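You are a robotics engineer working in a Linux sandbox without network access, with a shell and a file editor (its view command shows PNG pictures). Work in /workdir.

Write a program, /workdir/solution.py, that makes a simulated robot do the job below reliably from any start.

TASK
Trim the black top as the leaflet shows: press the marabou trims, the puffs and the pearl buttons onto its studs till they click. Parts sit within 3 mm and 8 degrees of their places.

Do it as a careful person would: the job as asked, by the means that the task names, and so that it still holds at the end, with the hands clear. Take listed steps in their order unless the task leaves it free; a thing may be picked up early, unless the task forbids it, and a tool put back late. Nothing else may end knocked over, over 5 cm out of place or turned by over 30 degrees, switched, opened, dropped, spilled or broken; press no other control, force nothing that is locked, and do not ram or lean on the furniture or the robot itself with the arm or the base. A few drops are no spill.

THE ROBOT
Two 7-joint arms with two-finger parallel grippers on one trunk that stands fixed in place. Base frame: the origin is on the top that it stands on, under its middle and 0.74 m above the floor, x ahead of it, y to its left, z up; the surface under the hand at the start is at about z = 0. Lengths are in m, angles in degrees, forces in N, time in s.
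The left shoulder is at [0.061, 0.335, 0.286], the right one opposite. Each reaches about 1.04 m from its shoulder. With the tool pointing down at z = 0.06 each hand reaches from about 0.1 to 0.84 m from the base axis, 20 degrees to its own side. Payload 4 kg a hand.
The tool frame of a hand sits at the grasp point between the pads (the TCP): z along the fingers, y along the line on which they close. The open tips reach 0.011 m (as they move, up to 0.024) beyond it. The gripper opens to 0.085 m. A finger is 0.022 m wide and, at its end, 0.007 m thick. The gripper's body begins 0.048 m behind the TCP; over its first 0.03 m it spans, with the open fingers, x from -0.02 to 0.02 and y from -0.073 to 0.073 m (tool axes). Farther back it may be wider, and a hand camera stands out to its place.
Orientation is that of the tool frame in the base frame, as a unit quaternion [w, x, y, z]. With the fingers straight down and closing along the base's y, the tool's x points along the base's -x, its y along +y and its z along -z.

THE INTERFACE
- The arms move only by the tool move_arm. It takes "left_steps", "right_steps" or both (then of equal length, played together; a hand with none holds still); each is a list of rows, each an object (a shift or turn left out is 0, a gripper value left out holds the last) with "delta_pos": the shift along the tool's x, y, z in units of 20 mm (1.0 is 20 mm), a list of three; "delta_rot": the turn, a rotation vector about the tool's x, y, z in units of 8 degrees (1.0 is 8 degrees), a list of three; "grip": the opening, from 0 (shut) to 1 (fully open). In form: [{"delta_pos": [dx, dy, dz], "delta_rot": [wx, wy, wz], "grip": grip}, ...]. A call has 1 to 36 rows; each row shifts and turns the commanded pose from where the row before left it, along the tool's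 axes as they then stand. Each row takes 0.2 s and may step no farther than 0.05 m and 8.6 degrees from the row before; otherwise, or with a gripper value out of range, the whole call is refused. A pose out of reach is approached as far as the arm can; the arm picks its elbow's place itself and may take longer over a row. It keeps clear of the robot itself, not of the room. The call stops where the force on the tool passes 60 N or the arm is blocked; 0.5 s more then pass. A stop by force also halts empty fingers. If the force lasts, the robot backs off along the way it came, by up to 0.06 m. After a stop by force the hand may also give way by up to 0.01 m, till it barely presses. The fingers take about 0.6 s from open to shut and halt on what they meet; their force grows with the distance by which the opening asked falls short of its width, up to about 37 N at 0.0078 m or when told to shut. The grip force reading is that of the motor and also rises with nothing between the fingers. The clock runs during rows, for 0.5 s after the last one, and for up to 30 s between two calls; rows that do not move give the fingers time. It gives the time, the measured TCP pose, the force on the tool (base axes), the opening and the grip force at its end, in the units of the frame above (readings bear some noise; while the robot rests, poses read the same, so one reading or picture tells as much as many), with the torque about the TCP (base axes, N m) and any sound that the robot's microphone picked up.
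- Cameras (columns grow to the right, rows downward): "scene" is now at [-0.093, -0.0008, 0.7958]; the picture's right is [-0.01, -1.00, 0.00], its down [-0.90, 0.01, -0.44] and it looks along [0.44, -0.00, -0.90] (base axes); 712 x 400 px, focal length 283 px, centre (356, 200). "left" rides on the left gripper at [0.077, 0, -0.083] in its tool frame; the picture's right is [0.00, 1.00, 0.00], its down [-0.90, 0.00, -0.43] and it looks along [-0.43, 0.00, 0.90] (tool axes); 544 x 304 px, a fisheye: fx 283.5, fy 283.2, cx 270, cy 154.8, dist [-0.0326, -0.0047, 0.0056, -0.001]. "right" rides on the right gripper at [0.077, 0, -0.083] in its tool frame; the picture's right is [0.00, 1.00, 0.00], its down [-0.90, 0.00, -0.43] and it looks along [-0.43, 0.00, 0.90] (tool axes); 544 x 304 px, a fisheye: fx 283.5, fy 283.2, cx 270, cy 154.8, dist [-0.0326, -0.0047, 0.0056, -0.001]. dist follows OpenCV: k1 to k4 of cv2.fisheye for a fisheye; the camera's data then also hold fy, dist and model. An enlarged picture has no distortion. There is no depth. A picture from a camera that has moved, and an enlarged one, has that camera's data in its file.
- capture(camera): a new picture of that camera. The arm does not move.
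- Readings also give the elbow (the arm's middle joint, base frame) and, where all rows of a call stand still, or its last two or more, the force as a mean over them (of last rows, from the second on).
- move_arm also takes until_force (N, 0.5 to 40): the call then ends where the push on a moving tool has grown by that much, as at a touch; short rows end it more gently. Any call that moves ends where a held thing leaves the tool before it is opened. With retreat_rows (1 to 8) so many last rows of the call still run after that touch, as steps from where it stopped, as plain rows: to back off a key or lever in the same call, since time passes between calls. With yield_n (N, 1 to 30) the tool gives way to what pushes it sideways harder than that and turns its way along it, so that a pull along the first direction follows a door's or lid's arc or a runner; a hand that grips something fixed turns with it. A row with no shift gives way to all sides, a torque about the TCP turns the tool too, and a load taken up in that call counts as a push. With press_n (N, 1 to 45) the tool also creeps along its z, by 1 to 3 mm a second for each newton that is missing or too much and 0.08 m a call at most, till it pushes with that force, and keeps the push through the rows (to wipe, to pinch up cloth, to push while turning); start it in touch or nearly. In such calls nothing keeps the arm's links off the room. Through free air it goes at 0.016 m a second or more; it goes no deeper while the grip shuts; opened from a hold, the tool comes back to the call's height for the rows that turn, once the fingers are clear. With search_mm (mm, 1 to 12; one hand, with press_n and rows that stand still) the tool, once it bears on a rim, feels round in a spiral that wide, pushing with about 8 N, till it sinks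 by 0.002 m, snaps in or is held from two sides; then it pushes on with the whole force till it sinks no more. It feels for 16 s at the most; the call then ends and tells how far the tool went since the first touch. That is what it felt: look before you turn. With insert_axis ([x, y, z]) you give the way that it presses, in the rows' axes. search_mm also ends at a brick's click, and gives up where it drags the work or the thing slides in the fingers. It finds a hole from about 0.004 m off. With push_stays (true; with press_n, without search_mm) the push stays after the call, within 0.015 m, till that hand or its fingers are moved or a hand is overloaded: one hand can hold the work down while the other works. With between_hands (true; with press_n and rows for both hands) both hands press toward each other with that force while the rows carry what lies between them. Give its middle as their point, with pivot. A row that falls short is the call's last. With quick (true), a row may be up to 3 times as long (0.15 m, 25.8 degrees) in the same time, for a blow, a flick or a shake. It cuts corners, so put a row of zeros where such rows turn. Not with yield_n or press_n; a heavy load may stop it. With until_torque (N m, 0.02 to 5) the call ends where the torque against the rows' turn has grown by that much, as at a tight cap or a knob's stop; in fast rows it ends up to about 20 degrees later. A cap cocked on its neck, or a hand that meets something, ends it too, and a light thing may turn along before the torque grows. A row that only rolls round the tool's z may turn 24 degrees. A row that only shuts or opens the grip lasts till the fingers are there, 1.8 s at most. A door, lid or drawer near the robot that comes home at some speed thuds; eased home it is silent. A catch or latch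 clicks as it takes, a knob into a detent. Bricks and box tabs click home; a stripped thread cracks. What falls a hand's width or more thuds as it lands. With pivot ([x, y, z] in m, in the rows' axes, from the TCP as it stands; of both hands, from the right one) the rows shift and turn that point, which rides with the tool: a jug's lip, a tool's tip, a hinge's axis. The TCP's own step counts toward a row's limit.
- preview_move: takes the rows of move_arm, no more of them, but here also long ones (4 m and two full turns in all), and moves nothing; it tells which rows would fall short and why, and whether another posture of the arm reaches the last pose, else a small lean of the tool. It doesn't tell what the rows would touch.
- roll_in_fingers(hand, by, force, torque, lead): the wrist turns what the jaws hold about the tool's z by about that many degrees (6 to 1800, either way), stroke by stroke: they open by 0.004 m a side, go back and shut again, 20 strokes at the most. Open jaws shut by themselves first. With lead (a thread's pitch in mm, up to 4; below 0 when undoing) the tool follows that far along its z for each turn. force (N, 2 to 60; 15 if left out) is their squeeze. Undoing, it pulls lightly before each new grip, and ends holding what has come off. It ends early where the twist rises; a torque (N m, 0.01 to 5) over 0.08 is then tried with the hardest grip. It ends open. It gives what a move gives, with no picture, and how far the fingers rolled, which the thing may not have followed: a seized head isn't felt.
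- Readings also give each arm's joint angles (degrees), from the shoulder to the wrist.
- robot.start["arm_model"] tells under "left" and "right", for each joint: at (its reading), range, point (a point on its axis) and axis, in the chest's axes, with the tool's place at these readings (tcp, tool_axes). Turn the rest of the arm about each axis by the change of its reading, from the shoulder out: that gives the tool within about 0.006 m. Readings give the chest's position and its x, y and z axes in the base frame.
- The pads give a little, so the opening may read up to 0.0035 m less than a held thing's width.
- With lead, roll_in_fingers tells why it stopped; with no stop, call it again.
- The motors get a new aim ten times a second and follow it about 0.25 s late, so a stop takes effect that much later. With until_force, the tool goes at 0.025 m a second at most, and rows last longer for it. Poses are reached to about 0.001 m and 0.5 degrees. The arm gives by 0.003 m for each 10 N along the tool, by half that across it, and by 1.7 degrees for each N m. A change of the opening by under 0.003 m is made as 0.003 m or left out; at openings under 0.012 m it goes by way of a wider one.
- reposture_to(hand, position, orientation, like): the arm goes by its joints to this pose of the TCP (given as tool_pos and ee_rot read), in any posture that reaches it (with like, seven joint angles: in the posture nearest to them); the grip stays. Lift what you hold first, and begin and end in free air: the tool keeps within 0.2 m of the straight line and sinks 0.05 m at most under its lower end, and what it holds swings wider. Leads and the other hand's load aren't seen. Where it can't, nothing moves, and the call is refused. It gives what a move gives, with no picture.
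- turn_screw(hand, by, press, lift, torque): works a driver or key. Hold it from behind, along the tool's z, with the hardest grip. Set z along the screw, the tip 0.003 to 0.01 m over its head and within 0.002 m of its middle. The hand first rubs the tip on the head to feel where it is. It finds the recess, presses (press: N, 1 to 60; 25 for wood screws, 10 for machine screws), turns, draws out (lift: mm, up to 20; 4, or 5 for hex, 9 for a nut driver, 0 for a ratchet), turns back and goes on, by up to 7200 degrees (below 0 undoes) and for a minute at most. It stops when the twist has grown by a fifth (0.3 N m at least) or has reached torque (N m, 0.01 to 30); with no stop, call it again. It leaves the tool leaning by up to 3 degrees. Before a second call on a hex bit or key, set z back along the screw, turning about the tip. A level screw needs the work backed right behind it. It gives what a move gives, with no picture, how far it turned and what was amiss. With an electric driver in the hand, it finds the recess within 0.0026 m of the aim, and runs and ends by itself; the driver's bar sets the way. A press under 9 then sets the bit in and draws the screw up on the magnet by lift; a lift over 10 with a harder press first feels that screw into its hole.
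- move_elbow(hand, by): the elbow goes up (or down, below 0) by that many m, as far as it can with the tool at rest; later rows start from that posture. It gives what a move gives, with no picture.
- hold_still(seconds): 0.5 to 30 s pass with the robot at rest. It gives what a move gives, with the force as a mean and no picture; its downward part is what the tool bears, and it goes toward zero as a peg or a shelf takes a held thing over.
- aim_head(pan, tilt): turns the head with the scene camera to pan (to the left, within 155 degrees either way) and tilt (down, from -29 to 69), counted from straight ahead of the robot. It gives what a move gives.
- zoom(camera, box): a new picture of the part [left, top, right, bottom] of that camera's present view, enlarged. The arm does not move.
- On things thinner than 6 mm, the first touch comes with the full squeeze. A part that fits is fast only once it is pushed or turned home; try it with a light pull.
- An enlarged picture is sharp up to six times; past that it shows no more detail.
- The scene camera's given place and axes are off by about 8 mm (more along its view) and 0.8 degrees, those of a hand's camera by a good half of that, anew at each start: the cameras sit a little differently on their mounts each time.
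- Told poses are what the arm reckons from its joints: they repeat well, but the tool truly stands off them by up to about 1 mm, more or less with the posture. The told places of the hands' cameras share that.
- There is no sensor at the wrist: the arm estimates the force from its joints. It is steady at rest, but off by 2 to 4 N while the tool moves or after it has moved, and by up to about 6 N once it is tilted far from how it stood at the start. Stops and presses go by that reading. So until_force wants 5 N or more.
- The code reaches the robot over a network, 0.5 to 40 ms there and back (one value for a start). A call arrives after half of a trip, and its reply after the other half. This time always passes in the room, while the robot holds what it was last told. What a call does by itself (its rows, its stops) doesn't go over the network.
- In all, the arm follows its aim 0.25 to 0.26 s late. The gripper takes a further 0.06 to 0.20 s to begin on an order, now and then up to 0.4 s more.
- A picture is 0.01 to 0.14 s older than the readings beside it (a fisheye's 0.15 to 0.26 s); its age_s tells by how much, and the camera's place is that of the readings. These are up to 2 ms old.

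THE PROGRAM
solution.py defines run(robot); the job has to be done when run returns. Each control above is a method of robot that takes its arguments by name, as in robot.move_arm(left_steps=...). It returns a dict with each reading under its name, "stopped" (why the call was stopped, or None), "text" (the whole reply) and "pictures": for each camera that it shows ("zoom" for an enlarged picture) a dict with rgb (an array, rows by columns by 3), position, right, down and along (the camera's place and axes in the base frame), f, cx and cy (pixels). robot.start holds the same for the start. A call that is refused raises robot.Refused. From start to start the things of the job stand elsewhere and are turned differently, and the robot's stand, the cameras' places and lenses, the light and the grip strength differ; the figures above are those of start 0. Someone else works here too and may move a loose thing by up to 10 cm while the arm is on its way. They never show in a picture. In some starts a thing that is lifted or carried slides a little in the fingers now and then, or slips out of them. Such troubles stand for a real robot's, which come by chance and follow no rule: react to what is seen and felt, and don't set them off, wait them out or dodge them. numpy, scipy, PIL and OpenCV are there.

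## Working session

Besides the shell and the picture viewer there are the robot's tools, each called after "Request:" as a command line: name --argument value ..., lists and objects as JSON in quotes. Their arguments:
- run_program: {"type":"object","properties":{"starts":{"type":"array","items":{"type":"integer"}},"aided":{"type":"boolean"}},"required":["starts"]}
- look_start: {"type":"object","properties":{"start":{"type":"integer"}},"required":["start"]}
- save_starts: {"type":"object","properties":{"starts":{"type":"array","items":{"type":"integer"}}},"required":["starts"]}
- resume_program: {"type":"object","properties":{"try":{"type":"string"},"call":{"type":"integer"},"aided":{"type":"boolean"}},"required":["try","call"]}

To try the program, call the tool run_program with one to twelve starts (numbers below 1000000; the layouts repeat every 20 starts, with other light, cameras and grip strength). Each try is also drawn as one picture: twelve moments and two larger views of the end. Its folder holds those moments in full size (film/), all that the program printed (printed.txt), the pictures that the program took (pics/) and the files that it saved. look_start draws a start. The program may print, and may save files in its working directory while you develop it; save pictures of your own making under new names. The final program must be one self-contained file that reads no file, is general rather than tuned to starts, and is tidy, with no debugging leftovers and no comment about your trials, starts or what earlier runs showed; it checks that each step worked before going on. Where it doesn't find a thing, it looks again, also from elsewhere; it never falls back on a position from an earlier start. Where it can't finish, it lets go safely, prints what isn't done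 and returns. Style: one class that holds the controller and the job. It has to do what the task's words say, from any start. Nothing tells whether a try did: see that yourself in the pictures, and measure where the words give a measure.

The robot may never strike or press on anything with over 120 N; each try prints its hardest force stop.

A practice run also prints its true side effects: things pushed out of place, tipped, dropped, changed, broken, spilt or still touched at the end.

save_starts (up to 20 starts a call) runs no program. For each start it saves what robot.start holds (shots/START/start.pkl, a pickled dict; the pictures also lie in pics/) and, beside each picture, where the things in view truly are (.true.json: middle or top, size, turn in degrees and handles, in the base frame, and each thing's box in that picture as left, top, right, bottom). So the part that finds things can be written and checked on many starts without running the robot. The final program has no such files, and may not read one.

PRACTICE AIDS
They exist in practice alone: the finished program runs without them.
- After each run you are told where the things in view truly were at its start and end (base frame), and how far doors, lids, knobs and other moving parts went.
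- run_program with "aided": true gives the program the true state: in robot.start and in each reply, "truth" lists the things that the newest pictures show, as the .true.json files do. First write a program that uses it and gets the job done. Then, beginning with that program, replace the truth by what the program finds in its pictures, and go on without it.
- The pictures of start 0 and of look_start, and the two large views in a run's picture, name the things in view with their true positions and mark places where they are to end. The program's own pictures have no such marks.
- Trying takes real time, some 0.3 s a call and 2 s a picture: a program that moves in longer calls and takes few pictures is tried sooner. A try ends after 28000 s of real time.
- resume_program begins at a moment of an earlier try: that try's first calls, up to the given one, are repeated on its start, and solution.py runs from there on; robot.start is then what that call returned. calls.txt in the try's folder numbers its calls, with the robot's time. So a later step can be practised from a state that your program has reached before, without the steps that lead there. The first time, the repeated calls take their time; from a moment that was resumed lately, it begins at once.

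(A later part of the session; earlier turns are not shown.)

```bash
cd /workdir; cat src/3_see.py src/4_parts.py
```

```text
    # ------------------------------------------------------------------ cameras

    def make_view(self, camera, picture):
        """A pinhole picture, with what is needed to measure in it."""
        return SimpleNamespace(
            camera=camera, rgb=picture["rgb"], position=np.array(picture["position"]), f=picture["f"],
            axes=np.column_stack([picture["right"], picture["down"], picture["along"]]),
            centre=np.array([picture["cx"], picture["cy"]]) - 0.5,
            tools={hand: (*self.pose(hand), self.gap(hand)) for hand in HANDS},
            joints={hand: self.joints(hand) for hand in HANDS})

    def look(self, camera, window=None):
        """A new picture; `window` is (left, top, right, bottom) in focal lengths from the centre."""
        if camera in HANDS:
            self.call("hold_still", seconds=0.5)  # a hand's picture lags behind the readings
        if window is None:
            return self.make_view(camera, self.robot.capture(camera=camera)["pictures"][camera])
        lens = self.robot.start["pictures"][camera]
        height, width = lens["rgb"].shape[:2]
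        box = np.clip(np.multiply(window, lens["f"]) + [lens["cx"], lens["cy"]] * 2, 0, [width, height] * 2)
        reply = self.robot.zoom(camera=camera, box=[int(edge) for edge in box])
        return self.make_view(camera, reply["pictures"]["zoom"])

    def scene_look(self, points):
        """An enlarged picture from the head that holds these points."""
        view = self.scene_view
        spread = (self.project(view, points) - view.centre) / view.f
        return self.look("scene", np.r_[spread.min(axis=0), spread.max(axis=0)])

    def camera_pose(self, view, mount=None):
        """The told pose of a camera, corrected for how it sits on its mount."""
        mount = self.mount[view.camera] if mount is None else mount
        return view.position + view.axes @ mount[:3], view.axes @ cv2.Rodrigues(mount[3:])[0]

    def project(self, view, points):
        position, axes = self.camera_pose(view)
        local = (points - position) @ axes
        return view.centre + view.f * local[..., :2] / np.maximum(local[..., 2:], 1e-3)

    def on_level(self, view, pixels, z, mount=None):
        """Where the rays through these pixels meet the level z."""
        position, axes = self.camera_pose(view, mount)
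        flat = (pixels - view.centre) / view.f
        rays = flat @ axes[:, :2].T + axes[:, 2]
        return position + rays * (z - position[2]) / np.minimum(rays[..., 2:], -1e-3)

    def sample(self, view, image, points):
        """The image's values at these points of the room; NaN outside it."""
        pixels = self.project(view, points).astype(np.float32)
        return cv2.remap(image, pixels, None, cv2.INTER_LINEAR, borderValue=(np.nan,) * 4)

    @staticmethod
    def brightness(view):
        return np.log(view.rgb.astype(np.float32).mean(axis=2) + 8)

    # ------------------------------------------------------------------ the board

    def from_board(self, points, z=0.0, board=None):
        """Points (x, y) of the board's frame in the base frame, at height z."""
        x, y, yaw = self.board if board is None else board
        return np.asarray(points) @ turn("z", yaw)[:, :2].T + [x, y, z]

    def to_board(self, points):
        return (points - [*self.board[:2], 0.0]) @ turn("z", self.board[2])

    def spot_top(self, view):
        """The rough pose of the black top: a dark oblong with a light border."""
        cell = 0.005
        xs, ys = np.arange(-0.1, 0.85, cell), np.arange(-0.75, 0.75, cell)
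        grid = np.stack(np.meshgrid(xs, ys, [STUD_Z], indexing="ij"), axis=-1)[:, :, 0]
        bright = self.sample(view, self.brightness(view), grid)
        bright = np.nan_to_num(bright, nan=float(np.nanmedian(bright)))
        span = np.arange(-48, 49) * cell
        best = (0.0, None)
        for yaw in range(-30, 31, 3):
            local = np.stack(np.meshgrid(span, span, indexing="ij"), axis=-1) @ turn("z", yaw)[:2, :2]
            outside = np.max(np.abs(local - TOP_MIDDLE) - TOP_HALF, axis=-1)
            inner, border = outside < -0.005, (outside > 0.005) & (outside < 0.03)
            kernel = (border / border.sum() - inner / inner.sum()).astype(np.float32)
            contrast = cv2.filter2D(bright, -1, kernel)
            i, j = np.unravel_index(contrast.argmax(), contrast.shape)
            best = max(best, (contrast[i, j], (xs[i], ys[j], yaw)), key=lambda entry: entry[0])
        return np.array(best[1]) if best[0] > 0.5 else None

    def find_studs(self, view):
        """The pixels of the bright discs on the dark cloth."""
        cell = 0.0005
        xs, ys = np.arange(-0.17, 0.19, cell), np.arange(-0.22, 0.22, cell)
        grid = self.from_board(np.stack(np.meshgrid(xs, ys, indexing="ij"), axis=-1), STUD_Z)
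        bright = self.sample(view, cv2.GaussianBlur(self.brightness(view), (0, 0), 0.7), grid)
        unseen = np.isnan(bright)
        bright[unseen] = 0
        raised = bright - cv2.morphologyEx(bright, cv2.MORPH_OPEN, np.ones((37, 37), np.uint8))
        labels, _ = ndimage.label(raised > 0.4)
        found = []
        for index, box in enumerate(ndimage.find_objects(labels), 1):
            blob = labels[box] == index
            if not 18 < min(blob.shape) <= max(blob.shape) < 44 or ndimage.binary_dilation(unseen[box]).any():
                continue
            blob &= raised[box] > 0.55 * np.median(raised[box][blob])
            hull = cv2.convexHull(np.argwhere(blob).astype(np.float32))
            moments = cv2.moments(hull)
            radius = np.sqrt(moments["m00"] / np.pi)
            if abs(radius * cell / STUD_RADIUS - 1) > 0.25 or cv2.minEnclosingCircle(hull)[1] > 1.16 * radius:
                continue
            middle = np.array([moments["m10"], moments["m01"]]) / moments["m00"] + [box[0].start, box[1].start]
            found.append(self.from_board(middle * cell + [xs[0], ys[0]], STUD_Z))
        return self.project(view, np.array(found).reshape(-1, 3))

    def match_studs(self, view, reach):
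        """The pixels of the studs in view, and which studs they are; the board may be `reach` off."""
        pixels = self.find_studs(view)
        seen = self.on_level(view, pixels, STUD_Z)[:, :2]
        best = (0.0, np.zeros(len(seen), bool), np.zeros(len(seen), int))
        for twist in (0.0, -1.5, 1.5, -3.0, 3.0) if reach > 0.01 else (0.0,):
            offsets = seen[:, None] - self.from_board(STUDS, board=self.board + [0, 0, twist])[:, :2]
            for shift in offsets[np.linalg.norm(offsets, axis=2) < reach]:
                misses = np.linalg.norm(offsets - shift, axis=2)
                votes = np.maximum(1 - (misses.min(axis=1) / min(reach, 0.008)) ** 2, 0)
                if votes.sum() > best[0]:
                    best = (votes.sum(), votes > 0, misses.argmin(axis=1))
        return pixels[best[1]], best[2][best[1]]

    def fit_studs(self, sightings, free_mount=True, free_board=True):
        """Fits the board's pose and the camera's mount to studs; returns them and the scatter."""
        spread = np.r_[[0.008] * 3, [0.015] * 3] if free_mount else np.full(6, 1e-6)
        spread = np.r_[spread, [0.1, 0.1, 20.0] if free_board else [1e-6] * 3]
        guess = np.r_[self.mount[sightings[0][0].camera], self.board]

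        def misses(change):
            x = guess + change * spread
            return np.concatenate([
                (self.on_level(view, pixels, STUD_Z, x[:6]) - self.from_board(STUDS[which], STUD_Z, x[6:]))[:, :2]
                for view, pixels, which in sightings]).ravel()

        change = least_squares(lambda c: np.r_[misses(c) / 0.0008, c], np.zeros(9), loss="soft_l1").x
        fitted = guess + change * spread
        return fitted[:6], fitted[6:], np.sqrt(np.mean(misses(change) ** 2))

    def find_board(self):
        """Finds the board from the head, turning the head if it isn't in view."""
        view = self.make_view("scene", self.robot.start["pictures"]["scene"])
        for aim in (None, (0, 60), (25, 55), (-25, 55), (0, 45)):
            if aim:
                self.call("aim_head", pan=aim[0], tilt=aim[1])
                view = self.look("scene")
            self.scene_view, self.board = view, self.spot_top(view)
            if self.board is None:
                continue
            close = self.scene_look(self.from_board(STUDS * 1.4, STUD_Z))
            pixels, which = self.match_studs(close, 0.03)
            if len(which) >= 9:
                self.board = self.fit_studs([(close, pixels, which)], free_mount=False)[1]
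                return
        raise RuntimeError("the top's studs can't be found")

    def calibrate(self, hand):
        """Looks at the studs from several sides, to learn the board's pose and the camera's mount."""
        sightings = []
        for swivel in (-115, 0, 115, 60, -60):
            pos = self.from_board((0.0, -0.06 * np.sin(np.radians(swivel))), 0.19)
            q = self.posture(hand, pos, pointing_down(heading(pos - self.arms[hand].shoulder) + swivel))
            if q is None or not self.swing(hand, q):
                continue
            view = self.look(hand, WIDE)
            pixels, which = self.match_studs(view, 0.04)
            if len(which) >= 6:
                sightings.append((view, pixels, which))
            if len(sightings) >= 3:
                mount, board, scatter = self.fit_studs(sightings)
                self.note(f"{hand} camera fitted to the studs within {scatter * 1000:.2f} mm")
                if scatter < 0.0015:
                    self.mount[hand], self.board = mount, board
                    return sightings
        raise RuntimeError(f"the {hand} camera can't be fitted to the studs")

    def rest_posture(self, hand):
        """A posture well out to the hand's own side, as far as the wall allows."""
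        side = 1 if hand == "left" else -1
        for bearing in range(55, -20, -5):
            pos = self.arms[hand].shoulder + turn("z", side * bearing) @ [0.33, 0, -0.05]
            q = self.posture(hand, pos, pointing_down(side * bearing))
            balls = np.vstack([self.arm_balls(hand, q)[1], self.hand_balls(*self.forward(hand, q)[:2], FULL_GAP)])
            if (self.room_clearance(balls[:, :3]) - balls[:, 3]).min() > 0.06:
                break
        return q

    def park(self, *hands):
        """Takes these arms to their rest, unless they are there."""
        for hand in hands:
            rest = self.rest_posture(hand)
            self.resting[hand] = self.robot_balls(hand, rest)
            if np.abs(self.joints(hand) - rest).max() > 0.1 and not self.swing(hand, rest):
                raise RuntimeError(f"the {hand} arm finds no way to its rest")

    # ------------------------------------------------------------------ the room

    def guess_room(self):
        """Until they are measured, the leaflet and the walls are taken to be close round the board."""
        leaflet = self.from_board((BOARD_MIDDLE[0] + BOARD_HALF[0] + LEAFLET_FOOT[0] + 0.01, 0.0))
        self.room = SimpleNamespace(leaflet=np.r_[leaflet[:2], self.board[2]],
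                                    back=leaflet[0] + LEAFLET_FOOT[0], left=leaflet[1] + 0.6)

    def measure_leaflet(self, view):
        """Fits the light face of the leaflet to the picture by its top and side edges."""
        slope = LEAFLET_RIDGE - LEAFLET_FOOT * [-1, 1, 1]
        sides = [(LEAFLET_RIDGE * [1, side, 1] - share * slope, [0, side, 0])
                 for side in (-1, 1) for share in np.linspace(0.05, 0.9, 14)]
        ridge = [(LEAFLET_RIDGE * [1, share, 1], slope / np.linalg.norm(slope)) for share in np.linspace(-1, 1, 20)]
        edge, outward = (np.array(column, float) for column in zip(*sides, *ridge))
        bright = cv2.GaussianBlur(self.brightness(view), (0, 0), 1.0)
        x, y, yaw = self.room.leaflet
        shifts = np.array(list(itertools.product(np.arange(-0.03, 0.04, 0.002), np.arange(-0.06, 0.06, 0.002), [0])))
        best = (0.0, self.room.leaflet)
        for twist in yaw + np.arange(-6, 7):
            inner, outer = (self.sample(view, bright, (edge + step * outward) @ turn("z", twist).T
                                        + [x, y, 0] + shifts[:, None]) for step in (-0.002, 0.002))
            score = np.clip(np.nan_to_num(inner - outer), -0.05, 0.2).mean(axis=1)
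            if score.max() > best[0]:
                best = (score.max(), np.r_[shifts[score.argmax(), :2] + [x, y], twist])
        self.room.leaflet = best[1]

    def measure_walls(self, views):
        """The walls stand where the table's colour ends, behind the leaflet and to the left."""
        x, y, _ = self.room.leaflet
        across = np.arange(0.26, 0.55, 0.005)
        scans = {"back": (x + np.arange(0.03, 0.2, 0.002), np.r_[y - across, y + across], (0, 1, 2)),
                 "left": (y + np.arange(0.45, 0.8, 0.002), np.arange(x - 0.4, x + 0.05, 0.005), (1, 0, 2))}
        for wall, (out, along, order) in scans.items():
            grid = np.stack(np.meshgrid(out, along, [0.0], indexing="ij"), axis=-1)[:, :, 0][..., order]
            tints = []
            for view in views:
                tint = self.tints(view)[1]
                tint[self.robot_mask(view)] = np.nan
                tints.append(self.sample(view, tint, grid))
            tint = np.hstack(tints)
            rise = tint[6:] - tint[:-6]
            rise = np.clip(np.nan_to_num(rise), -0.15, 0.15).sum(axis=1) / np.maximum(np.isfinite(rise).sum(axis=1), 20)
            if rise.max() > 0.03:
                top = np.maximum(rise - 0.7 * rise.max(), 0) * (np.abs(np.arange(len(rise)) - rise.argmax()) < 8)
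                setattr(self.room, wall, np.average(out[3:-3], weights=top))

    def measure_room(self):
        """With both arms at rest: fits the head's camera to the studs, then finds leaflet and walls."""
        self.call("aim_head", pan=float(heading(self.board[:2] - self.scene_view.position[:2]) / 2), tilt=62)
        self.scene_view = self.look("scene")
        view = self.scene_look(np.vstack([self.from_board(STUDS * 1.4, STUD_Z),
                                          self.from_board([(0.38, 0.25), (0.38, -0.25)], 0.28)]))
        pixels, which = self.match_studs(view, 0.04)
        if len(which) >= 9:
            self.mount["scene"] = self.fit_studs([(view, pixels, which)], free_board=False)[0]
        self.measure_leaflet(view)
        self.measure_walls(self.table_views())

    def table_views(self):
        """Enlarged pictures from the head of the table's two halves."""
        return [self.scene_look(self.from_board([(x, side * y) for x in (-0.32, 0.42) for y in (-0.03, 0.68)]))
                for side in (1, -1)]

    # ------------------------------------------------------------------ the parts

    @staticmethod
    def tints(view):
        """Redness and blueness of each pixel, and its brightness."""
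        blur = 1.2 if view.camera in HANDS else 0.9
        red, green, blue = np.log(cv2.GaussianBlur(view.rgb.astype(np.float32), (0, 0), blur) + 6).transpose(2, 0, 1)
        return red - green, blue - green, cv2.GaussianBlur(view.rgb.astype(np.float32).mean(axis=2), (0, 0), 0.6)

    def finger_blocks(self, pos, rot, gap):
        """Convex blocks that cover the fingers and the palm, as the hand's own camera sees them."""
        half = gap / 2
        shapes = [[(0.012, half, half + 0.009, 0.025), (0.012, half - 0.001, half + 0.012, -0.016)],
                  [(0.008, half + 0.004, half + 0.016, 0.016), (0.015, half + 0.002, half + 0.032, -0.012)],
                  [(0.02, half + 0.002, half + 0.042, -0.014), (0.021, 0.012, 0.078, -0.05)],
                  [(0.022, 0.0, 0.078, -0.047), (0.04, 0.0, 0.06, -0.075)]]
        return [np.array([(sign * x, side * y, z) for x, near, far, z in shape for y in (near, far) for sign in (-1, 1)])
                @ rot.T + pos for shape in shapes for side in (-1, 1)]

    def silhouette(self, view, blocks):
        """The pixels that these convex blocks cover."""
        mask = np.zeros(view.rgb.shape[:2], np.uint8)
        position, axes = self.camera_pose(view)
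        for block in blocks:
            depth = (block - position) @ axes[:, 2] - 0.02
            ahead, behind = block[depth > 0], block[depth <= 0]
            if len(ahead):
                share = depth[depth > 0][:, None] / (depth[depth > 0][:, None] - depth[depth <= 0])
                cuts = ahead[:, None] + share[..., None] * (behind - ahead[:, None])
                pixels = self.project(view, np.vstack([ahead, cuts.reshape(-1, 3)]))
                cv2.fillConvexPoly(mask, cv2.convexHull(np.clip(pixels, -2e4, 2e4).round().astype(np.int32)), 1)
        return mask > 0

    def robot_mask(self, view):
        """The pixels in which the robot or the leaflet may be seen."""
        x, y, yaw = self.room.leaflet
        wedge = np.vstack([corners(0, LEAFLET_FOOT + 0.004), LEAFLET_RIDGE * [1, 1.02, 1.02],
                           LEAFLET_RIDGE * [1, -1.02, 1.02]])
        blocks = [wedge @ turn("z", yaw).T + [x, y, 0]]
        ring = np.array([(np.cos(a), np.sin(a), 0) for a in np.radians(np.arange(0, 360, 30))])
        posts = [(arm.shoulder * [1, 1, 0], arm.shoulder, 0.053) for arm in self.arms.values()]
        posts += MAST[:2 + (view.camera != "scene")]
        blocks += [np.vstack([a + ring * radius, b + ring * radius]) for a, b, radius in posts]
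        balls = []
        for hand, (pos, rot, gap) in view.tools.items():
            balls += self.arm_balls(hand, view.joints[hand])
            if hand == view.camera:
                blocks += self.finger_blocks(pos, rot, gap)
            else:
                balls.append(self.hand_balls(pos, rot, gap) + [0, 0, 0, 0.01])
        for ball in np.vstack(balls):
            ray = ball[:3] - view.position
            facing = Rotation.align_vectors([ray / np.linalg.norm(ray)], [UP])[0].as_matrix()
            blocks.append(ball[:3] + ring @ facing.T * ball[3] * 1.1)
        return self.silhouette(view, blocks)

    def board_blocks(self):
        """The board and its two brackets."""
        boxes = [corners(np.r_[BOARD_MIDDLE, BOARD_Z / 2], np.r_[BOARD_HALF + 0.004, BOARD_Z / 2])]
        boxes += [corners(BRACKET_MIDDLE * [1, side, 1], BRACKET_HALF + 0.002) for side in (-1, 1)]
        return [self.from_board(box[:, :2]) + box * UP for box in boxes]

    def on_table(self, points, margin=0.0):
        """Whether these points lie over the table."""
        local = self.to_board(points)
        return ((points[..., 0] < self.room.back - margin) & (points[..., 1] < self.room.left - margin)
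                & (local[..., 0] > TABLE_FRONT + margin) & (local[..., 1] > TABLE_RIGHT + margin))

    def read_colours(self, view):
        """Adds to a view each kind's pixels, told against the table's colour, and the pixels that hide the table."""
        if hasattr(view, "masks"):
            return
        red, blue, bright = self.tints(view)
        spots = self.on_level(view, np.indices(bright.shape)[::-1].transpose(1, 2, 0), 0.0)
        view.hidden = self.robot_mask(view) | ~self.on_table(spots, 0.003)
        view.board = self.silhouette(view, self.board_blocks())
        bare = ~view.hidden & ~view.board & self.on_table(spots, 0.02)
        if bare.mean() > 0.05 or view.camera not in self.table_tint:
            bare &= bright > 0.6 * np.percentile(bright[bare], 80)
            self.table_tint[view.camera] = [np.median(channel[bare]) for channel in (red, blue, bright)]
        table_red, table_blue, table_bright = self.table_tint[view.camera]
        ground = cv2.medianBlur(bright.astype(np.uint8), 41)
        pearl = (bright > 1.12 * ground) & (view.camera == "scene")
        red, blue, bright = red - table_red, blue - table_blue, bright / table_bright
        gold = (blue - red < (-0.12 if view.camera == "scene" else -0.2)) & (blue < -0.08) & (bright > 0.1)
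        view.masks = {"button": gold | (pearl & ndimage.binary_dilation(gold, iterations=10)),
                      "white trim": (blue - red > 0.06) & (red < 0.06) & (bright > 0.42),
                      "black trim": (bright < (0.33 if view.camera == "scene" else 0.25)) & (red < 0.12) & (blue > -0.1),
                      "puff": (red > 0.2) & (blue > 0.1)}

    @staticmethod
    def outline(part):
        """Points on a part's convex shape."""
        shape = KINDS[part.kind]
        angles = np.radians(np.arange(7.5, 360, 15))
        points = np.array([(radius * np.cos(a) + np.sign(np.cos(a)) * shape.half, radius * np.sin(a), z)
                           for radius, z in shape.outline for a in angles])
        return points @ turn("z", part.yaw).T + part.pos

    def fit_part(self, view, kind, blob, hidden, z):
        """The part at height z whose outline matches a blob best, with measures of how well it does."""
        pixels = np.argwhere(blob)[:, ::-1]
        hull = cv2.convexHull(pixels.astype(np.float32))[:, 0]
        flat = self.on_level(view, hull, z + KINDS[kind].waist)
        middle, (length, width), angle = cv2.minAreaRect(flat[:, :2].astype(np.float32))
        guess = np.r_[middle, np.radians(angle + 90 * (width > length))]
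        angles = np.radians(np.arange(0, 360, 10))
        ways = np.column_stack([np.cos(angles), np.sin(angles)])
        outermost = hull[(hull @ ways.T).argmax(axis=0)]
        free = ~ndimage.binary_dilation(hidden, iterations=3, border_value=1)[tuple(outermost[:, ::-1].astype(int).T)]
        if free.mean() < 0.4:
            return None
        ways, extent = ways[free], (outermost * ways).sum(axis=1)[free] + 0.5
        shape = self.outline(Part(kind, np.zeros(3)))
        pixel = np.linalg.norm(flat.mean(axis=0) - view.position) / view.f

        def misses(x):
            points = shape @ cv2.Rodrigues(UP * x[2])[0].T + [x[0], x[1], z]
            reach = (self.project(view, points) @ ways.T).max(axis=0)
            return np.r_[(reach - extent) * pixel, 2e-3 * (x[2] - guess[2])]

        fit = least_squares(misses, guess, loss="soft_l1", f_scale=0.001, x_scale=[1, 1, 20])
        misfit = np.sqrt(np.mean(fit.fun ** 2))
        if misfit > 0.0012 + pixel or (kind != "button" and len(pixels) < 0.75 * cv2.contourArea(hull)):
            return None
        return Part(kind, np.r_[fit.x[:2], z], np.degrees(fit.x[2]) if KINDS[kind].half else 0.0, free.mean(), misfit)

    def find_parts(self, view):
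        """The parts in a picture that lie on the table."""
        self.read_colours(view)
        hidden = view.hidden | view.board
        found = []
        for kind, mask in view.masks.items():
            shape = KINDS[kind]
            tidy, span = (cv2.MORPH_CLOSE, 5) if kind == "button" else (cv2.MORPH_OPEN, 3)
            mask = cv2.morphologyEx((mask & ~hidden).astype(np.uint8), tidy, np.ones((span, span), np.uint8))
            labels, _ = ndimage.label(mask, np.ones((3, 3)))
            for index, box in enumerate(ndimage.find_objects(labels), 1):
                middle = self.on_level(view, np.array([(side.start + side.stop) / 2 for side in box[::-1]]), shape.waist)
                size = np.hypot(*labels[box].shape) * np.linalg.norm(middle - view.position) / view.f
                if 0.4 < size / (2 * shape.radius + 2 * shape.half) < 3.0:
                    found.append(self.fit_part(view, kind, labels == index, hidden, 0.0))
        return [part for part in found if part]

    def shows(self, view, points):
        """Whether a picture shows these points near the table."""
        self.read_colours(view)
        covered = (view.hidden | view.board).astype(np.float32)
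        ahead = (points - view.position) @ view.axes[:, 2] > 0.02
        return ahead & (self.sample(view, covered, points[None])[0] < 0.5)

    def out_of_sight(self, points):
        return ~np.any([self.shows(view, points) for view in self.overview], axis=0)

    def note_parts(self, view):
        """Brings the list of loose parts up to date with a picture."""
        found = self.find_parts(view)
        self.parts = [part for part in self.parts if self.shows(view, self.outline(part)).mean() < 0.9]
        for part in found:
            twins = [other for other in self.parts
                     if other.kind == part.kind and self.part_clearance(part.pos, other) < 0.004]
            if part.whole > 0.7 or not twins:
                self.parts = [other for other in self.parts if other not in twins] + [part]

    def loose(self, kind):
        return [part for part in self.parts if part.kind == kind]

    def survey(self):
        """Looks over the table from the head, with both arms out of the way."""
        self.park(*HANDS)
        self.overview = self.table_views()
        for view in self.overview:
            self.note_parts(view)

    def peer_at(self, spot):
        """A picture of a spot of the table from a hand's camera, or None if none gets a sight of it."""
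        for pitch, hand in itertools.product((10, 30, -15), self.nearer_hands(spot)):
            options = []
            for yaw in range(0, 360, 30):
                rot = pointing_down(yaw, pitch)
                eye = spot - rot @ [-0.06, 0, 0.31]
                q = self.posture(hand, eye - rot @ HAND_CAMERA, rot)
                if q is not None and self.room_clearance(np.linspace(spot, eye, 8)[1:]).min() > 0.01:
                    room = self.clearance(hand, q, self.gap(hand), self.resting[self.other(hand)])
                    options += [(abs(q[6]), yaw, q)] if room > 0.03 else []
            if options:
                self.park(self.other(hand))
                if self.swing(hand, min(options)[2]):
                    return self.look(hand, WIDE)
        return None

    def search(self, kind):
        """Looks for a part from the head, and then with the hands wherever the head can't see."""
        self.survey()
        cells = self.from_board(list(itertools.product(np.arange(-0.39, 0.37, 0.03), np.arange(-0.57, 0.63, 0.03))))
        cells = cells[self.on_table(cells, 0.01) & (self.room_clearance(cells) > 0.012) & self.out_of_sight(cells)
                      & (self.off_board(cells) > 0.015)]
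        while len(cells) and not self.loose(kind):
            near = np.linalg.norm(cells[:, None] - cells, axis=2) < 0.08
            choice = (near.sum(axis=1) / (np.linalg.norm(cells[:, :2] - self.board[:2], axis=1) + 0.05) ** 3).argmax()
            view = self.peer_at(cells[choice])
            done = np.linalg.norm(cells - cells[choice], axis=1) < 0.04
            if view:
                self.note_parts(view)
                done |= self.shows(view, cells)
            cells = cells[~done]

    def off_board(self, points):
        """How far these points lie outside the board, seen from above."""
        return beyond(np.abs(self.to_board(points)[..., :2] - BOARD_MIDDLE) - BOARD_HALF)

    def held_ends(self, view, part):
        """How far each end of a part lies from where it should, along its heading; NaN where it isn't seen."""
        self.read_colours(view)
        facing = turn("z", part.yaw)
        middle = part.pos + UP * KINDS[part.kind].waist
        along = (self.on_level(view, self.project(view, self.outline(part)), middle[2]) - middle) @ facing[:, 0]
        image = view.masks[part.kind].astype(np.float32)
        outward = np.arange(-0.006, 0.0061, 0.0002)
        ends = []
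        for end in (along.max(), along.min()):
            grid = np.stack(np.meshgrid(end + np.sign(end) * outward, np.linspace(-0.003, 0.003, 7), [0.0],
                                        indexing="ij"), axis=-1)[:, :, 0]
            cover = self.sample(view, image, grid @ facing.T + middle).mean(axis=1)
            edges = outward[:-1][(cover[:-1] >= 0.5) & (cover[1:] < 0.5)]
            ends.append(np.sign(end) * min(edges, key=abs) if len(edges) else np.nan)
        return np.array(ends)
```

```bash
cd /workdir; cat src/5_plan.py src/6_job.py; cat dev/build.sh dev/tail_common.py dev/aid_3.py dev/tail_run.py
```

```text
    # ------------------------------------------------------------------ planning

    @staticmethod
    def make_grasp(kind, pitch, roll, along, play):
        """A tool pose in a part's frame, with the camera toward its x and the finger tips just above its foot."""
        shape = KINDS[kind]
        rot = pointing_down(0, pitch, roll)
        gap = 2 * shape.radius + play
        spare = 0.001 if roll else max(shape.spare - abs(pitch) / 12000, 0.002)
        height = spare - (corners(UP * TIP, [0.011, gap / 2 + 0.007, 0]) @ rot[2]).min()
        pad = rot @ [-0.005 * np.clip(pitch / 25, -1, 1), 0, TIP - 0.004]
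        across = (shape.waist - height - pad[2]) * rot[2, 1] / rot[1, 1] - pad[1]
        return SimpleNamespace(kind=kind, pos=np.array([along - pad[0], across, height]), rot=rot, gap=gap)

    def grasps(self, kind, leans, free):
        """Grasps with these pitches, the most upright first; `free` ones may be off centre or rolled, too."""
        trim = free and KINDS[kind].half > 0
        for lean, roll in sorted(itertools.product(leans, (0, 14, 24, 32) if trim else (0,)),
                                 key=lambda pair: pair[0] + 2 * pair[1]):
            if lean + roll <= 50:
                yield [self.make_grasp(kind, *choice) for choice in itertools.product(
                    {lean, -lean}, {roll, -roll}, (0, 0.03, -0.03) if trim else (0,), (0.016, 0.008)[roll > 0:])]

    @staticmethod
    def tool_at(grasp, stop):
        """The tool's pose that holds a part at a stop (x, y, z, heading)."""
        facing = turn("z", stop[3])
        return stop[:3] + facing @ grasp.pos, facing @ grasp.rot

    def part_clearance(self, points, part):
        """Distance of each point from a part."""
        shape = KINDS[part.kind]
        reach = turn("z", part.yaw)[:, 0] * shape.half
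        middle = part.pos + UP * shape.waist
        return to_segment(points, middle - reach, middle + reach) - shape.radius

    def ground_clearance(self, balls, target):
        """The least distance of these balls from the table, the board and the parts but the target."""
        local = self.to_board(balls[:, :3])
        folded = np.column_stack([local[:, 0], np.abs(local[:, 1]), local[:, 2]])
        gaps = [local[:, 2] + 0.004,
                beyond(np.column_stack([np.abs(local[:, :2] - BOARD_MIDDLE) - BOARD_HALF, local[:, 2] - BOARD_Z + 0.002])),
                beyond(np.abs(folded - BRACKET_MIDDLE) - BRACKET_HALF),
                (np.linalg.norm((folded - CUP_MIDDLE) / CUP_HALF, axis=1) - 1) * 0.03 + 0.006]
        gaps += [self.part_clearance(balls[:, :3], part) for part in self.parts + self.placed if part is not target]
        return (np.minimum.reduce(gaps) - balls[:, 3]).min()

    def fingers_fit(self, grasp, part, yaw, gap):
        return self.ground_clearance(self.hand_balls(*self.tool_at(grasp, np.r_[part.pos, yaw]), gap), part) > 0.002

    def staging(self, target):
        """Where a part is held at carrying height before it goes down: before its place, or over its spot."""
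        aside = turn("z", self.board[2]) @ [-0.024, 0, 0] * (target in self.places)
        return np.r_[(target.pos + aside)[:2], KINDS[target.kind].carry]

    def stances(self, hand, grasp, part, gap, keep):
        """The ways in which a hand can be at a part or a place with this grasp: headings and postures."""
        found = []
        for yaw in part.yaw + np.arange(0, 360, 180 if KINDS[part.kind].half else 15):
            pos, rot = self.tool_at(grasp, np.r_[part.pos, yaw])
            failed = any(hand == miss[0] and np.linalg.norm(pos - miss[1]) < 0.01 and np.trace(rot.T @ miss[2]) > 2.9
                         for miss in self.misses)
            q = self.posture(hand, pos, rot) if not failed and self.fingers_fit(grasp, part, yaw, gap) else None
            if q is None:
                continue
            room = self.clearance(hand, q, gap, self.resting[self.other(hand)])
            above = [self.tool_at(grasp, np.r_[self.staging(part), yaw])]
            back = [(pos - share * HOVER * rot[:, 2], rot) for share in (0.5, 1)]
            hover = self.trace(hand, q, back, gap, keep) if room >= keep else None
            if hover is not None and self.trace(hand, q, above, gap, keep) is not None:
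                wound = -np.degrees(q[0] + q[6])
                found.append(SimpleNamespace(yaw=wound + wrap(yaw - wound), q=q, hover=hover,
                                             cost=abs(q[6]) / 3 + 20 * max(0.05 - room, 0)))
        return found

    def way(self, grasp, stops):
        """The tool's poses along straight legs between stops, without the first."""
        for a, b in zip(stops, stops[1:]):
            count = int(np.ceil(max(np.linalg.norm((b - a)[:3]) / 0.025, abs((b - a)[3]) / 7)))
            yield from (self.tool_at(grasp, stop) for stop in np.linspace(a, b, count + 1)[1:])

    def route(self, hand, q, grasp, start, end, keep):
        """The stops by which a held part gets from one stop up and over to another, or None."""
        first, last = np.r_[start[:2], end[2]], end[:3]
        detours = [self.from_board(spot, last[2]) for spot in itertools.product(
            (-0.2, -0.08, 0.05), (-0.42, -0.28, -0.14, 0, 0.14, 0.28, 0.42))]
        detours.sort(key=lambda spot: np.linalg.norm(spot - first) + np.linalg.norm(spot - last))
        for middle, shares in itertools.product([(first + last) / 2] + detours[:8], ((0.5, 0.5), (0, 1))):
            stops = [start] + [np.r_[spot, start[3] + share * (end[3] - start[3])]
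                               for spot, share in zip((first, middle, middle, last), (0, *shares, 1))]
            if self.trace(hand, q, self.way(grasp, stops), 2 * KINDS[grasp.kind].radius, keep) is not None:
                return stops
        return None

    def transfer(self, hand, grasp, part, targets, keep):
        """A plan to take a part to one of these targets with this hand and grasp, or None."""
        picks = self.stances(hand, grasp, part, grasp.gap, keep)
        for target in targets if picks else ():
            puts = self.stances(hand, grasp, target, 2 * KINDS[part.kind].radius + RELEASE, keep)
            pairs = sorted(itertools.product(picks, puts),
                           key=lambda pair: pair[0].cost + pair[1].cost + abs(pair[0].yaw - pair[1].yaw) / 120)
            for pick, put in pairs[:2]:
                if self.route(hand, pick.q, grasp, np.r_[part.pos, pick.yaw], np.r_[self.staging(target), put.yaw], keep):
                    return SimpleNamespace(hand=hand, grasp=grasp, part=part, target=target, pick=pick, put=put, keep=keep)
        return None

    def best_transfer(self, parts, targets, leans, free, keep):
        """The most upright transfer of one of these parts, by the nearer hand if it can."""
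        for grasps in self.grasps(parts[0].kind, leans, free):
            for rank, grasp, part in itertools.product((0, 1), grasps, parts):
                plan = self.transfer(self.nearer_hands(part.pos)[rank], grasp, part, targets, keep)
                if plan:
                    return plan
        return None

    def free_spots(self, part):
        """Bare spots of the table with room all round and well in reach, the nearest to this part first."""
        spots = self.from_board(list(itertools.product(np.arange(-0.24, 0.15, 0.03), np.arange(-0.51, 0.52, 0.03))))
        room = [self.room_clearance(spots) - 0.05, self.off_board(spots)]
        room += [self.part_clearance(spots, other) for other in self.parts if other is not part]
        reach = np.min([np.linalg.norm((spots - arm.shoulder)[:, :2], axis=1) for arm in self.arms.values()], axis=0)
        spots = spots[(np.minimum.reduce(room) > KINDS[part.kind].half + 0.04) & self.on_table(spots, 0.09)
                      & (reach > 0.28) & (reach < 0.65)]
        return spots[np.argsort(np.linalg.norm(spots - part.pos, axis=1) + 0.3 * self.out_of_sight(spots))]

    def fetch_plan(self, part, place, leans, keep):
        """A plan to put a part that is hard to get at on a spot from which it can go to its place."""
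        targets = (Part(part.kind, spot, part.yaw + swivel) for spot in self.free_spots(part)[:30:3]
                   for swivel in ((0, 45, -45, 90) if KINDS[part.kind].half else (0,)))
        good = (target for target in targets if self.best_transfer([target], [place], leans, False, keep))
        targets = list(itertools.islice(good, 6))
        return self.best_transfer([part], targets, (0, 10, 17, 25, 35, 45), True, keep) if targets else None

    def make_plan(self, parts, place):
        """The most upright way to bring one of these parts to a place, by way of a free spot if need be."""
        gap = 2 * KINDS[place.kind].radius + RELEASE
        for keep in (0.02, 0.008):
            leans = [lean for lean in (0, 10, 17, 25) if any(
                self.stances(hand, grasp, place, gap, keep)
                for hand in HANDS for grasp in next(self.grasps(place.kind, [lean], False)))][:3]
            plan = self.best_transfer(parts, [place], leans, False, keep)
            for part in parts:
                plan = plan or self.fetch_plan(part, place, leans, keep)
            if plan:
                return plan
        return None

    # ------------------------------------------------------------------ handling

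    def held_part(self, hand, grasp):
        """Where the part in a hand is, by the tool's pose."""
        pos, rot = self.pose(hand)
        facing = rot @ grasp.rot.T
        return Part(grasp.kind, pos - facing @ grasp.pos, heading(facing[:, 0]))

    def holds(self, hand, kind):
        return -0.006 < self.gap(hand) - 2 * KINDS[kind].radius < 0.004

    def withdraw(self, hand, distance=HOVER):
        """Draws a hand back along its fingers."""
        pos, rot = self.pose(hand)
        self.move(hand, pos - distance * rot[:, 2], rot)

    def pick(self, plan):
        """Grips the plan's part, looking on the way down whether it still lies there."""
        hand, grasp, kind = plan.hand, plan.grasp, plan.part.kind
        self.park(self.other(hand))
        self.set_gap(hand, grasp.gap)
        if not self.swing(hand, plan.pick.hover):
            return self.note(f"the {hand} arm finds no way to the {kind}")
        self.note_parts(self.look(hand, CLOSE))
        part = min(self.loose(kind), key=lambda seen: np.linalg.norm(seen.pos - plan.part.pos), default=plan.part)
        swivel = wrap(part.yaw - plan.pick.yaw, 180) if KINDS[kind].half else 0.0
        if part is plan.part or np.linalg.norm(part.pos - plan.part.pos) > 0.012 or abs(swivel) > 12:
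            return self.note(f"the {kind} isn't seen where it lay")
        if not self.fingers_fit(grasp, part, plan.pick.yaw + swivel, grasp.gap):
            return self.note(f"there is no room for the fingers beside the {kind}")
        pos, rot = self.tool_at(grasp, np.r_[part.pos, plan.pick.yaw + swivel])
        self.move(hand, pos - 0.035 * rot[:, 2], rot)
        if self.move(hand, pos, rot, 0.004, until_force=7):
            self.note(f"the fingers met something on their way round the {kind}")
        elif not (np.abs(self.held_ends(self.look(hand, CLOSE), self.held_part(hand, grasp))) < 0.004).any():
            self.note(f"the {kind} isn't between the fingers")
        else:
            self.set_gap(hand, 0)
            if self.holds(hand, kind):
                self.parts.remove(part)
                return True
            self.note(f"the fingers didn't get the {kind}")
            self.set_gap(hand, grasp.gap)
        self.withdraw(hand)
        self.note_parts(self.look(hand, WIDE))
        return False

    def let_go(self, hand, kind):
        self.set_gap(hand, 2 * KINDS[kind].radius + RELEASE)
        self.withdraw(hand)

    def set_down(self, hand, grasp, stop):
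        """Lowers the held part till it stands on the table, and lets go of it."""
        pos, rot = self.tool_at(grasp, stop)
        self.move(hand, pos + UP * 0.02, rot)
        self.move(hand, pos - UP * 0.0005, rot, 0.002, until_force=5)
        self.let_go(hand, grasp.kind)
        self.parts.append(Part(grasp.kind, stop[:3], stop[3] if KINDS[grasp.kind].half else 0.0))

    def stud_offset(self, view, place):
        """How far the studs near a place lie from where they are expected, as this picture has it."""
        pixels, which = self.match_studs(view, 0.005)
        expected = self.from_board(STUDS[which], STUD_Z)
        weights = 1 / (0.06 ** 2 + np.sum((expected - place.pos) ** 2, axis=1))
        offsets = self.on_level(view, pixels, STUD_Z) - expected
        self.note(f"studs {which} {(offsets[:, :2] * 1000).round(1).tolist()}")
        return weights @ offsets / (weights.sum() + 20)

    def press(self, hand, force, **options):
        """Presses straight down, giving way sideways; returns whether something clicked."""
        options = options or {"yield_n": 3}
        self.play(hand, [{}] * 6, press_n=force, insert_axis=(self.pose(hand)[1].T @ -UP).tolist(), **options)
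        self.note(f"press {force} {options}: {self.pose(hand)[0]} F {self.state[hand + '_wrist_force']} {self.clicked()}")
        return self.clicked()

    def clicked(self):
        return any(line.startswith("heard") and ("snap" in line or "click" in line)
                   for line in self.state["text"].splitlines())

    def seat(self, hand, grasp, stop):
        """Feels the held part onto its studs and presses it till it clicks; returns whether it did."""
        pos, rot = self.tool_at(grasp, stop)

        def off():
            return self.pose(hand)[0] - pos

        self.move(hand, np.r_[pos[:2], self.pose(hand)[0][2]], rot)
        if self.move(hand, pos + UP * 0.007, rot, 0.004, until_force=7):
            return self.note("something is in the way above the studs")
        self.move(hand, pos + UP * 0.006, rot)
        self.move(hand, pos - UP * 0.005, rot, 0.001, until_force=5)
        self.note(f"touch off {(off() * 1000).round(1)}")
        done = self.clicked() or self.press(hand, 15)
        if not done and off()[2] > 0.0013:
            done = self.press(hand, 15, search_mm=4)
        for force in (25, 35, 45, 45):
            if not done and np.linalg.norm(off()[:2]) < 0.006:
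                done = self.press(hand, force)
        self.press(hand, 2)
        return done

    def carry(self, hand, grasp, stops):
        """Carries the held part through these stops; returns whether it is still held."""
        stopped = self.play(hand, self.rows(hand, list(self.way(grasp, stops))))
        if stopped:
            self.note(f"carry stopped: {stopped}")
        if self.holds(hand, grasp.kind):
            return True
        self.note(f"the {grasp.kind} has slipped out of the fingers")
        self.set_gap(hand, grasp.gap)
        self.withdraw(hand, 0.04)
        self.note_parts(self.look(hand, WIDE))
        return False

    def carry_out(self, plan):
        """Takes a part to the plan's target; returns whether it has clicked onto a place."""
        hand, grasp, target = plan.hand, plan.grasp, plan.target
        if not self.pick(plan):
            self.misses.append((hand, *self.tool_at(grasp, np.r_[plan.part.pos, plan.pick.yaw])))
            return False
        held = self.held_part(hand, grasp)
        start = np.r_[held.pos[:2], plan.part.pos[2], plan.pick.yaw + wrap(held.yaw - plan.pick.yaw)]
        gripped = self.held_ends(self.look(hand, CLOSE), held)
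        end = np.r_[self.staging(target), plan.put.yaw]
        stops = self.route(hand, self.joints(hand), grasp, start, end, 0.6 * plan.keep)
        if not stops:
            self.note("no route")
            self.let_go(hand, grasp.kind)
            self.parts.append(plan.part)
            return False
        if not self.carry(hand, grasp, stops):
            return False
        if target not in self.places:
            self.set_down(hand, grasp, np.r_[target.pos, end[3]])
            return False
        for _ in range(2):
            view = self.look(hand, WIDE)
            ends = self.held_ends(view, self.held_part(hand, grasp))
            self.note(f"ends {(gripped * 1000).round(1)} -> {(ends * 1000).round(1)} gap {self.gap(hand)}")
            if not np.isfinite(ends).any():
                break
            aim = target.pos + self.stud_offset(view, target) - turn("z", end[3])[:, 0] * np.nanmean(ends)
            if self.seat(hand, grasp, np.r_[aim, end[3]]):
                self.let_go(hand, grasp.kind)
                return True
            if not self.carry(hand, grasp, [np.r_[self.held_part(hand, grasp).pos, end[3]],
                                            np.r_[target.pos[:2], end[2:]], end]):
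                return False
        self.note(f"the {grasp.kind} goes back for a new grip")
        if self.carry(hand, grasp, stops[:0:-1]):
            self.set_down(hand, grasp, start)
        return False

    # ------------------------------------------------------------------ the job

    def get_bearings(self):
        """Measures the board, the cameras, the leaflet and the walls."""
        self.find_board()
        self.guess_room()
        self.park(*HANDS)
        boards, sightings = [], {}
        for hand in HANDS:
            sightings[hand] = self.calibrate(hand)
            boards.append(self.board)
            self.park(hand)
        self.board = np.mean(boards, axis=0)
        self.guess_room()
        self.measure_room()
        self.places = [Part(kind, self.from_board(spot, SEAT_Z), self.board[2] + 90)
                       for kind, spots in PLACES.items() for spot in spots]

    def fill(self, place):
        """Gets a part of the right kind onto a place; returns whether it has clicked."""
        for _ in range(10):
            if not self.loose(place.kind):
                self.search(place.kind)
            parts = self.loose(place.kind)
            if not parts:
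                self.note(f"no loose {place.kind} can be found")
                return False
            plan = self.make_plan(parts, place)
            if not plan:
                self.note(f"no {place.kind} can be reached")
                return False
            self.note(f"{place.kind} at {plan.part.pos[:2].round(3)} to {plan.target.pos.round(3)} {plan.hand} "
                      f"lean {np.degrees(np.arccos(-plan.grasp.rot[2, 2])):.0f} keep {plan.keep}")
            if self.carry_out(plan):
                return True
        return False

    def work(self):
        self.get_bearings()
        self.survey()
        for place in self.places:
            if self.fill(place):
                self.placed.append(place)
        self.park(*HANDS)
        missing = [place.kind for place in self.places if place not in self.placed]
        print(f"Not done: {', '.join(missing)}." if missing else "All parts have clicked onto their studs.")
#!/bin/sh
# build.sh [tail]: solution.py from src (+ an experiment tail)
cd /workdir
if [ -n "$1" ]; then cat src/*.py dev/tail_common.py $1 > solution.py; else cat src/*.py > solution.py; fi
python3 -m py_compile solution.py

import pickle
def dsave(name,pic,**k):
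    cv2.imwrite(name+'.png',pic['rgb'][...,::-1]); pickle.dump({**pic,**k},open(name+'.pkl','wb'))
def js(t,h,tag=''):
    L=t.state; print(tag,L[h+'_tool_pos'],'F',L[h+'_wrist_force'],'T',L[h+'_ft_torque'],'gap',L[h+'_finger_gap'],'t',L['t'],[l[:60] for l in L['text'].split('\n') if not any(l.startswith(k) for k in('left','right','t:','chest','head','stops so'))])
def tr(r,name,near):
    for t in r.get('truth',[]):
        if name in t['name'] and np.linalg.norm(np.array(t['centre'][:2])-near[:2])<0.05: print('   truth',t['centre'],t['yaw'],t['tilt'],t['foot_top_z'])
def run(robot):
    t=TopTrimmer(robot); np.set_printoptions(precision=4,suppress=True)
    log=[]; ol=t.look; oc=t.call; oz=robot.zoom; last={}
    class R:
        def __getattr__(s,k): return getattr(robot,k)
        def zoom(s,**a): r=oz(**a); last['truth']=r.get('truth'); return r
    t.robot=R()
    def look(c,w=None):
        v=ol(c,w); log.append(dict(vars(v),truth=last.get('truth'),t=t.state['t']))
        if c in HANDS:
            p,R_=t.pose(c)
            for x in last.get('truth') or []:
                d=R_.T@(np.array(x['centre'])-p)
                if np.linalg.norm(d)<0.06 and 'top' not in x['name'][-4:]: print(f"      #{len(log)-1} truth {x['name'][-6:]} {x['centre']} in tool {(d*1000).round()} yaw {x['yaw']} tilt {x['tilt']} z {x['foot_top_z']}")
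        return v
    def call(k,**a):
        r=oc(k,**a); extra=[l[:150] for l in r['text'].split('\n') if not any(l.startswith(k) for k in('left','right','t:','chest','head','stops so','heard: snap','pictures')) and 'force on the tool changed' not in l and l.strip()]
        if extra and k!='reposture_to' or r['stopped'] and 'changed' not in r['stopped']: print('      !',k,r['t'],extra)
        return r
    t.look=look; t.call=call
    try: t.work()
    finally:
        pickle.dump(dict(views=log,board=t.board,mount=t.mount,room=vars(t.room)),open('data.pkl','wb'))
        print('='*2100)


def run(robot):
    TopTrimmer(robot).work()
```

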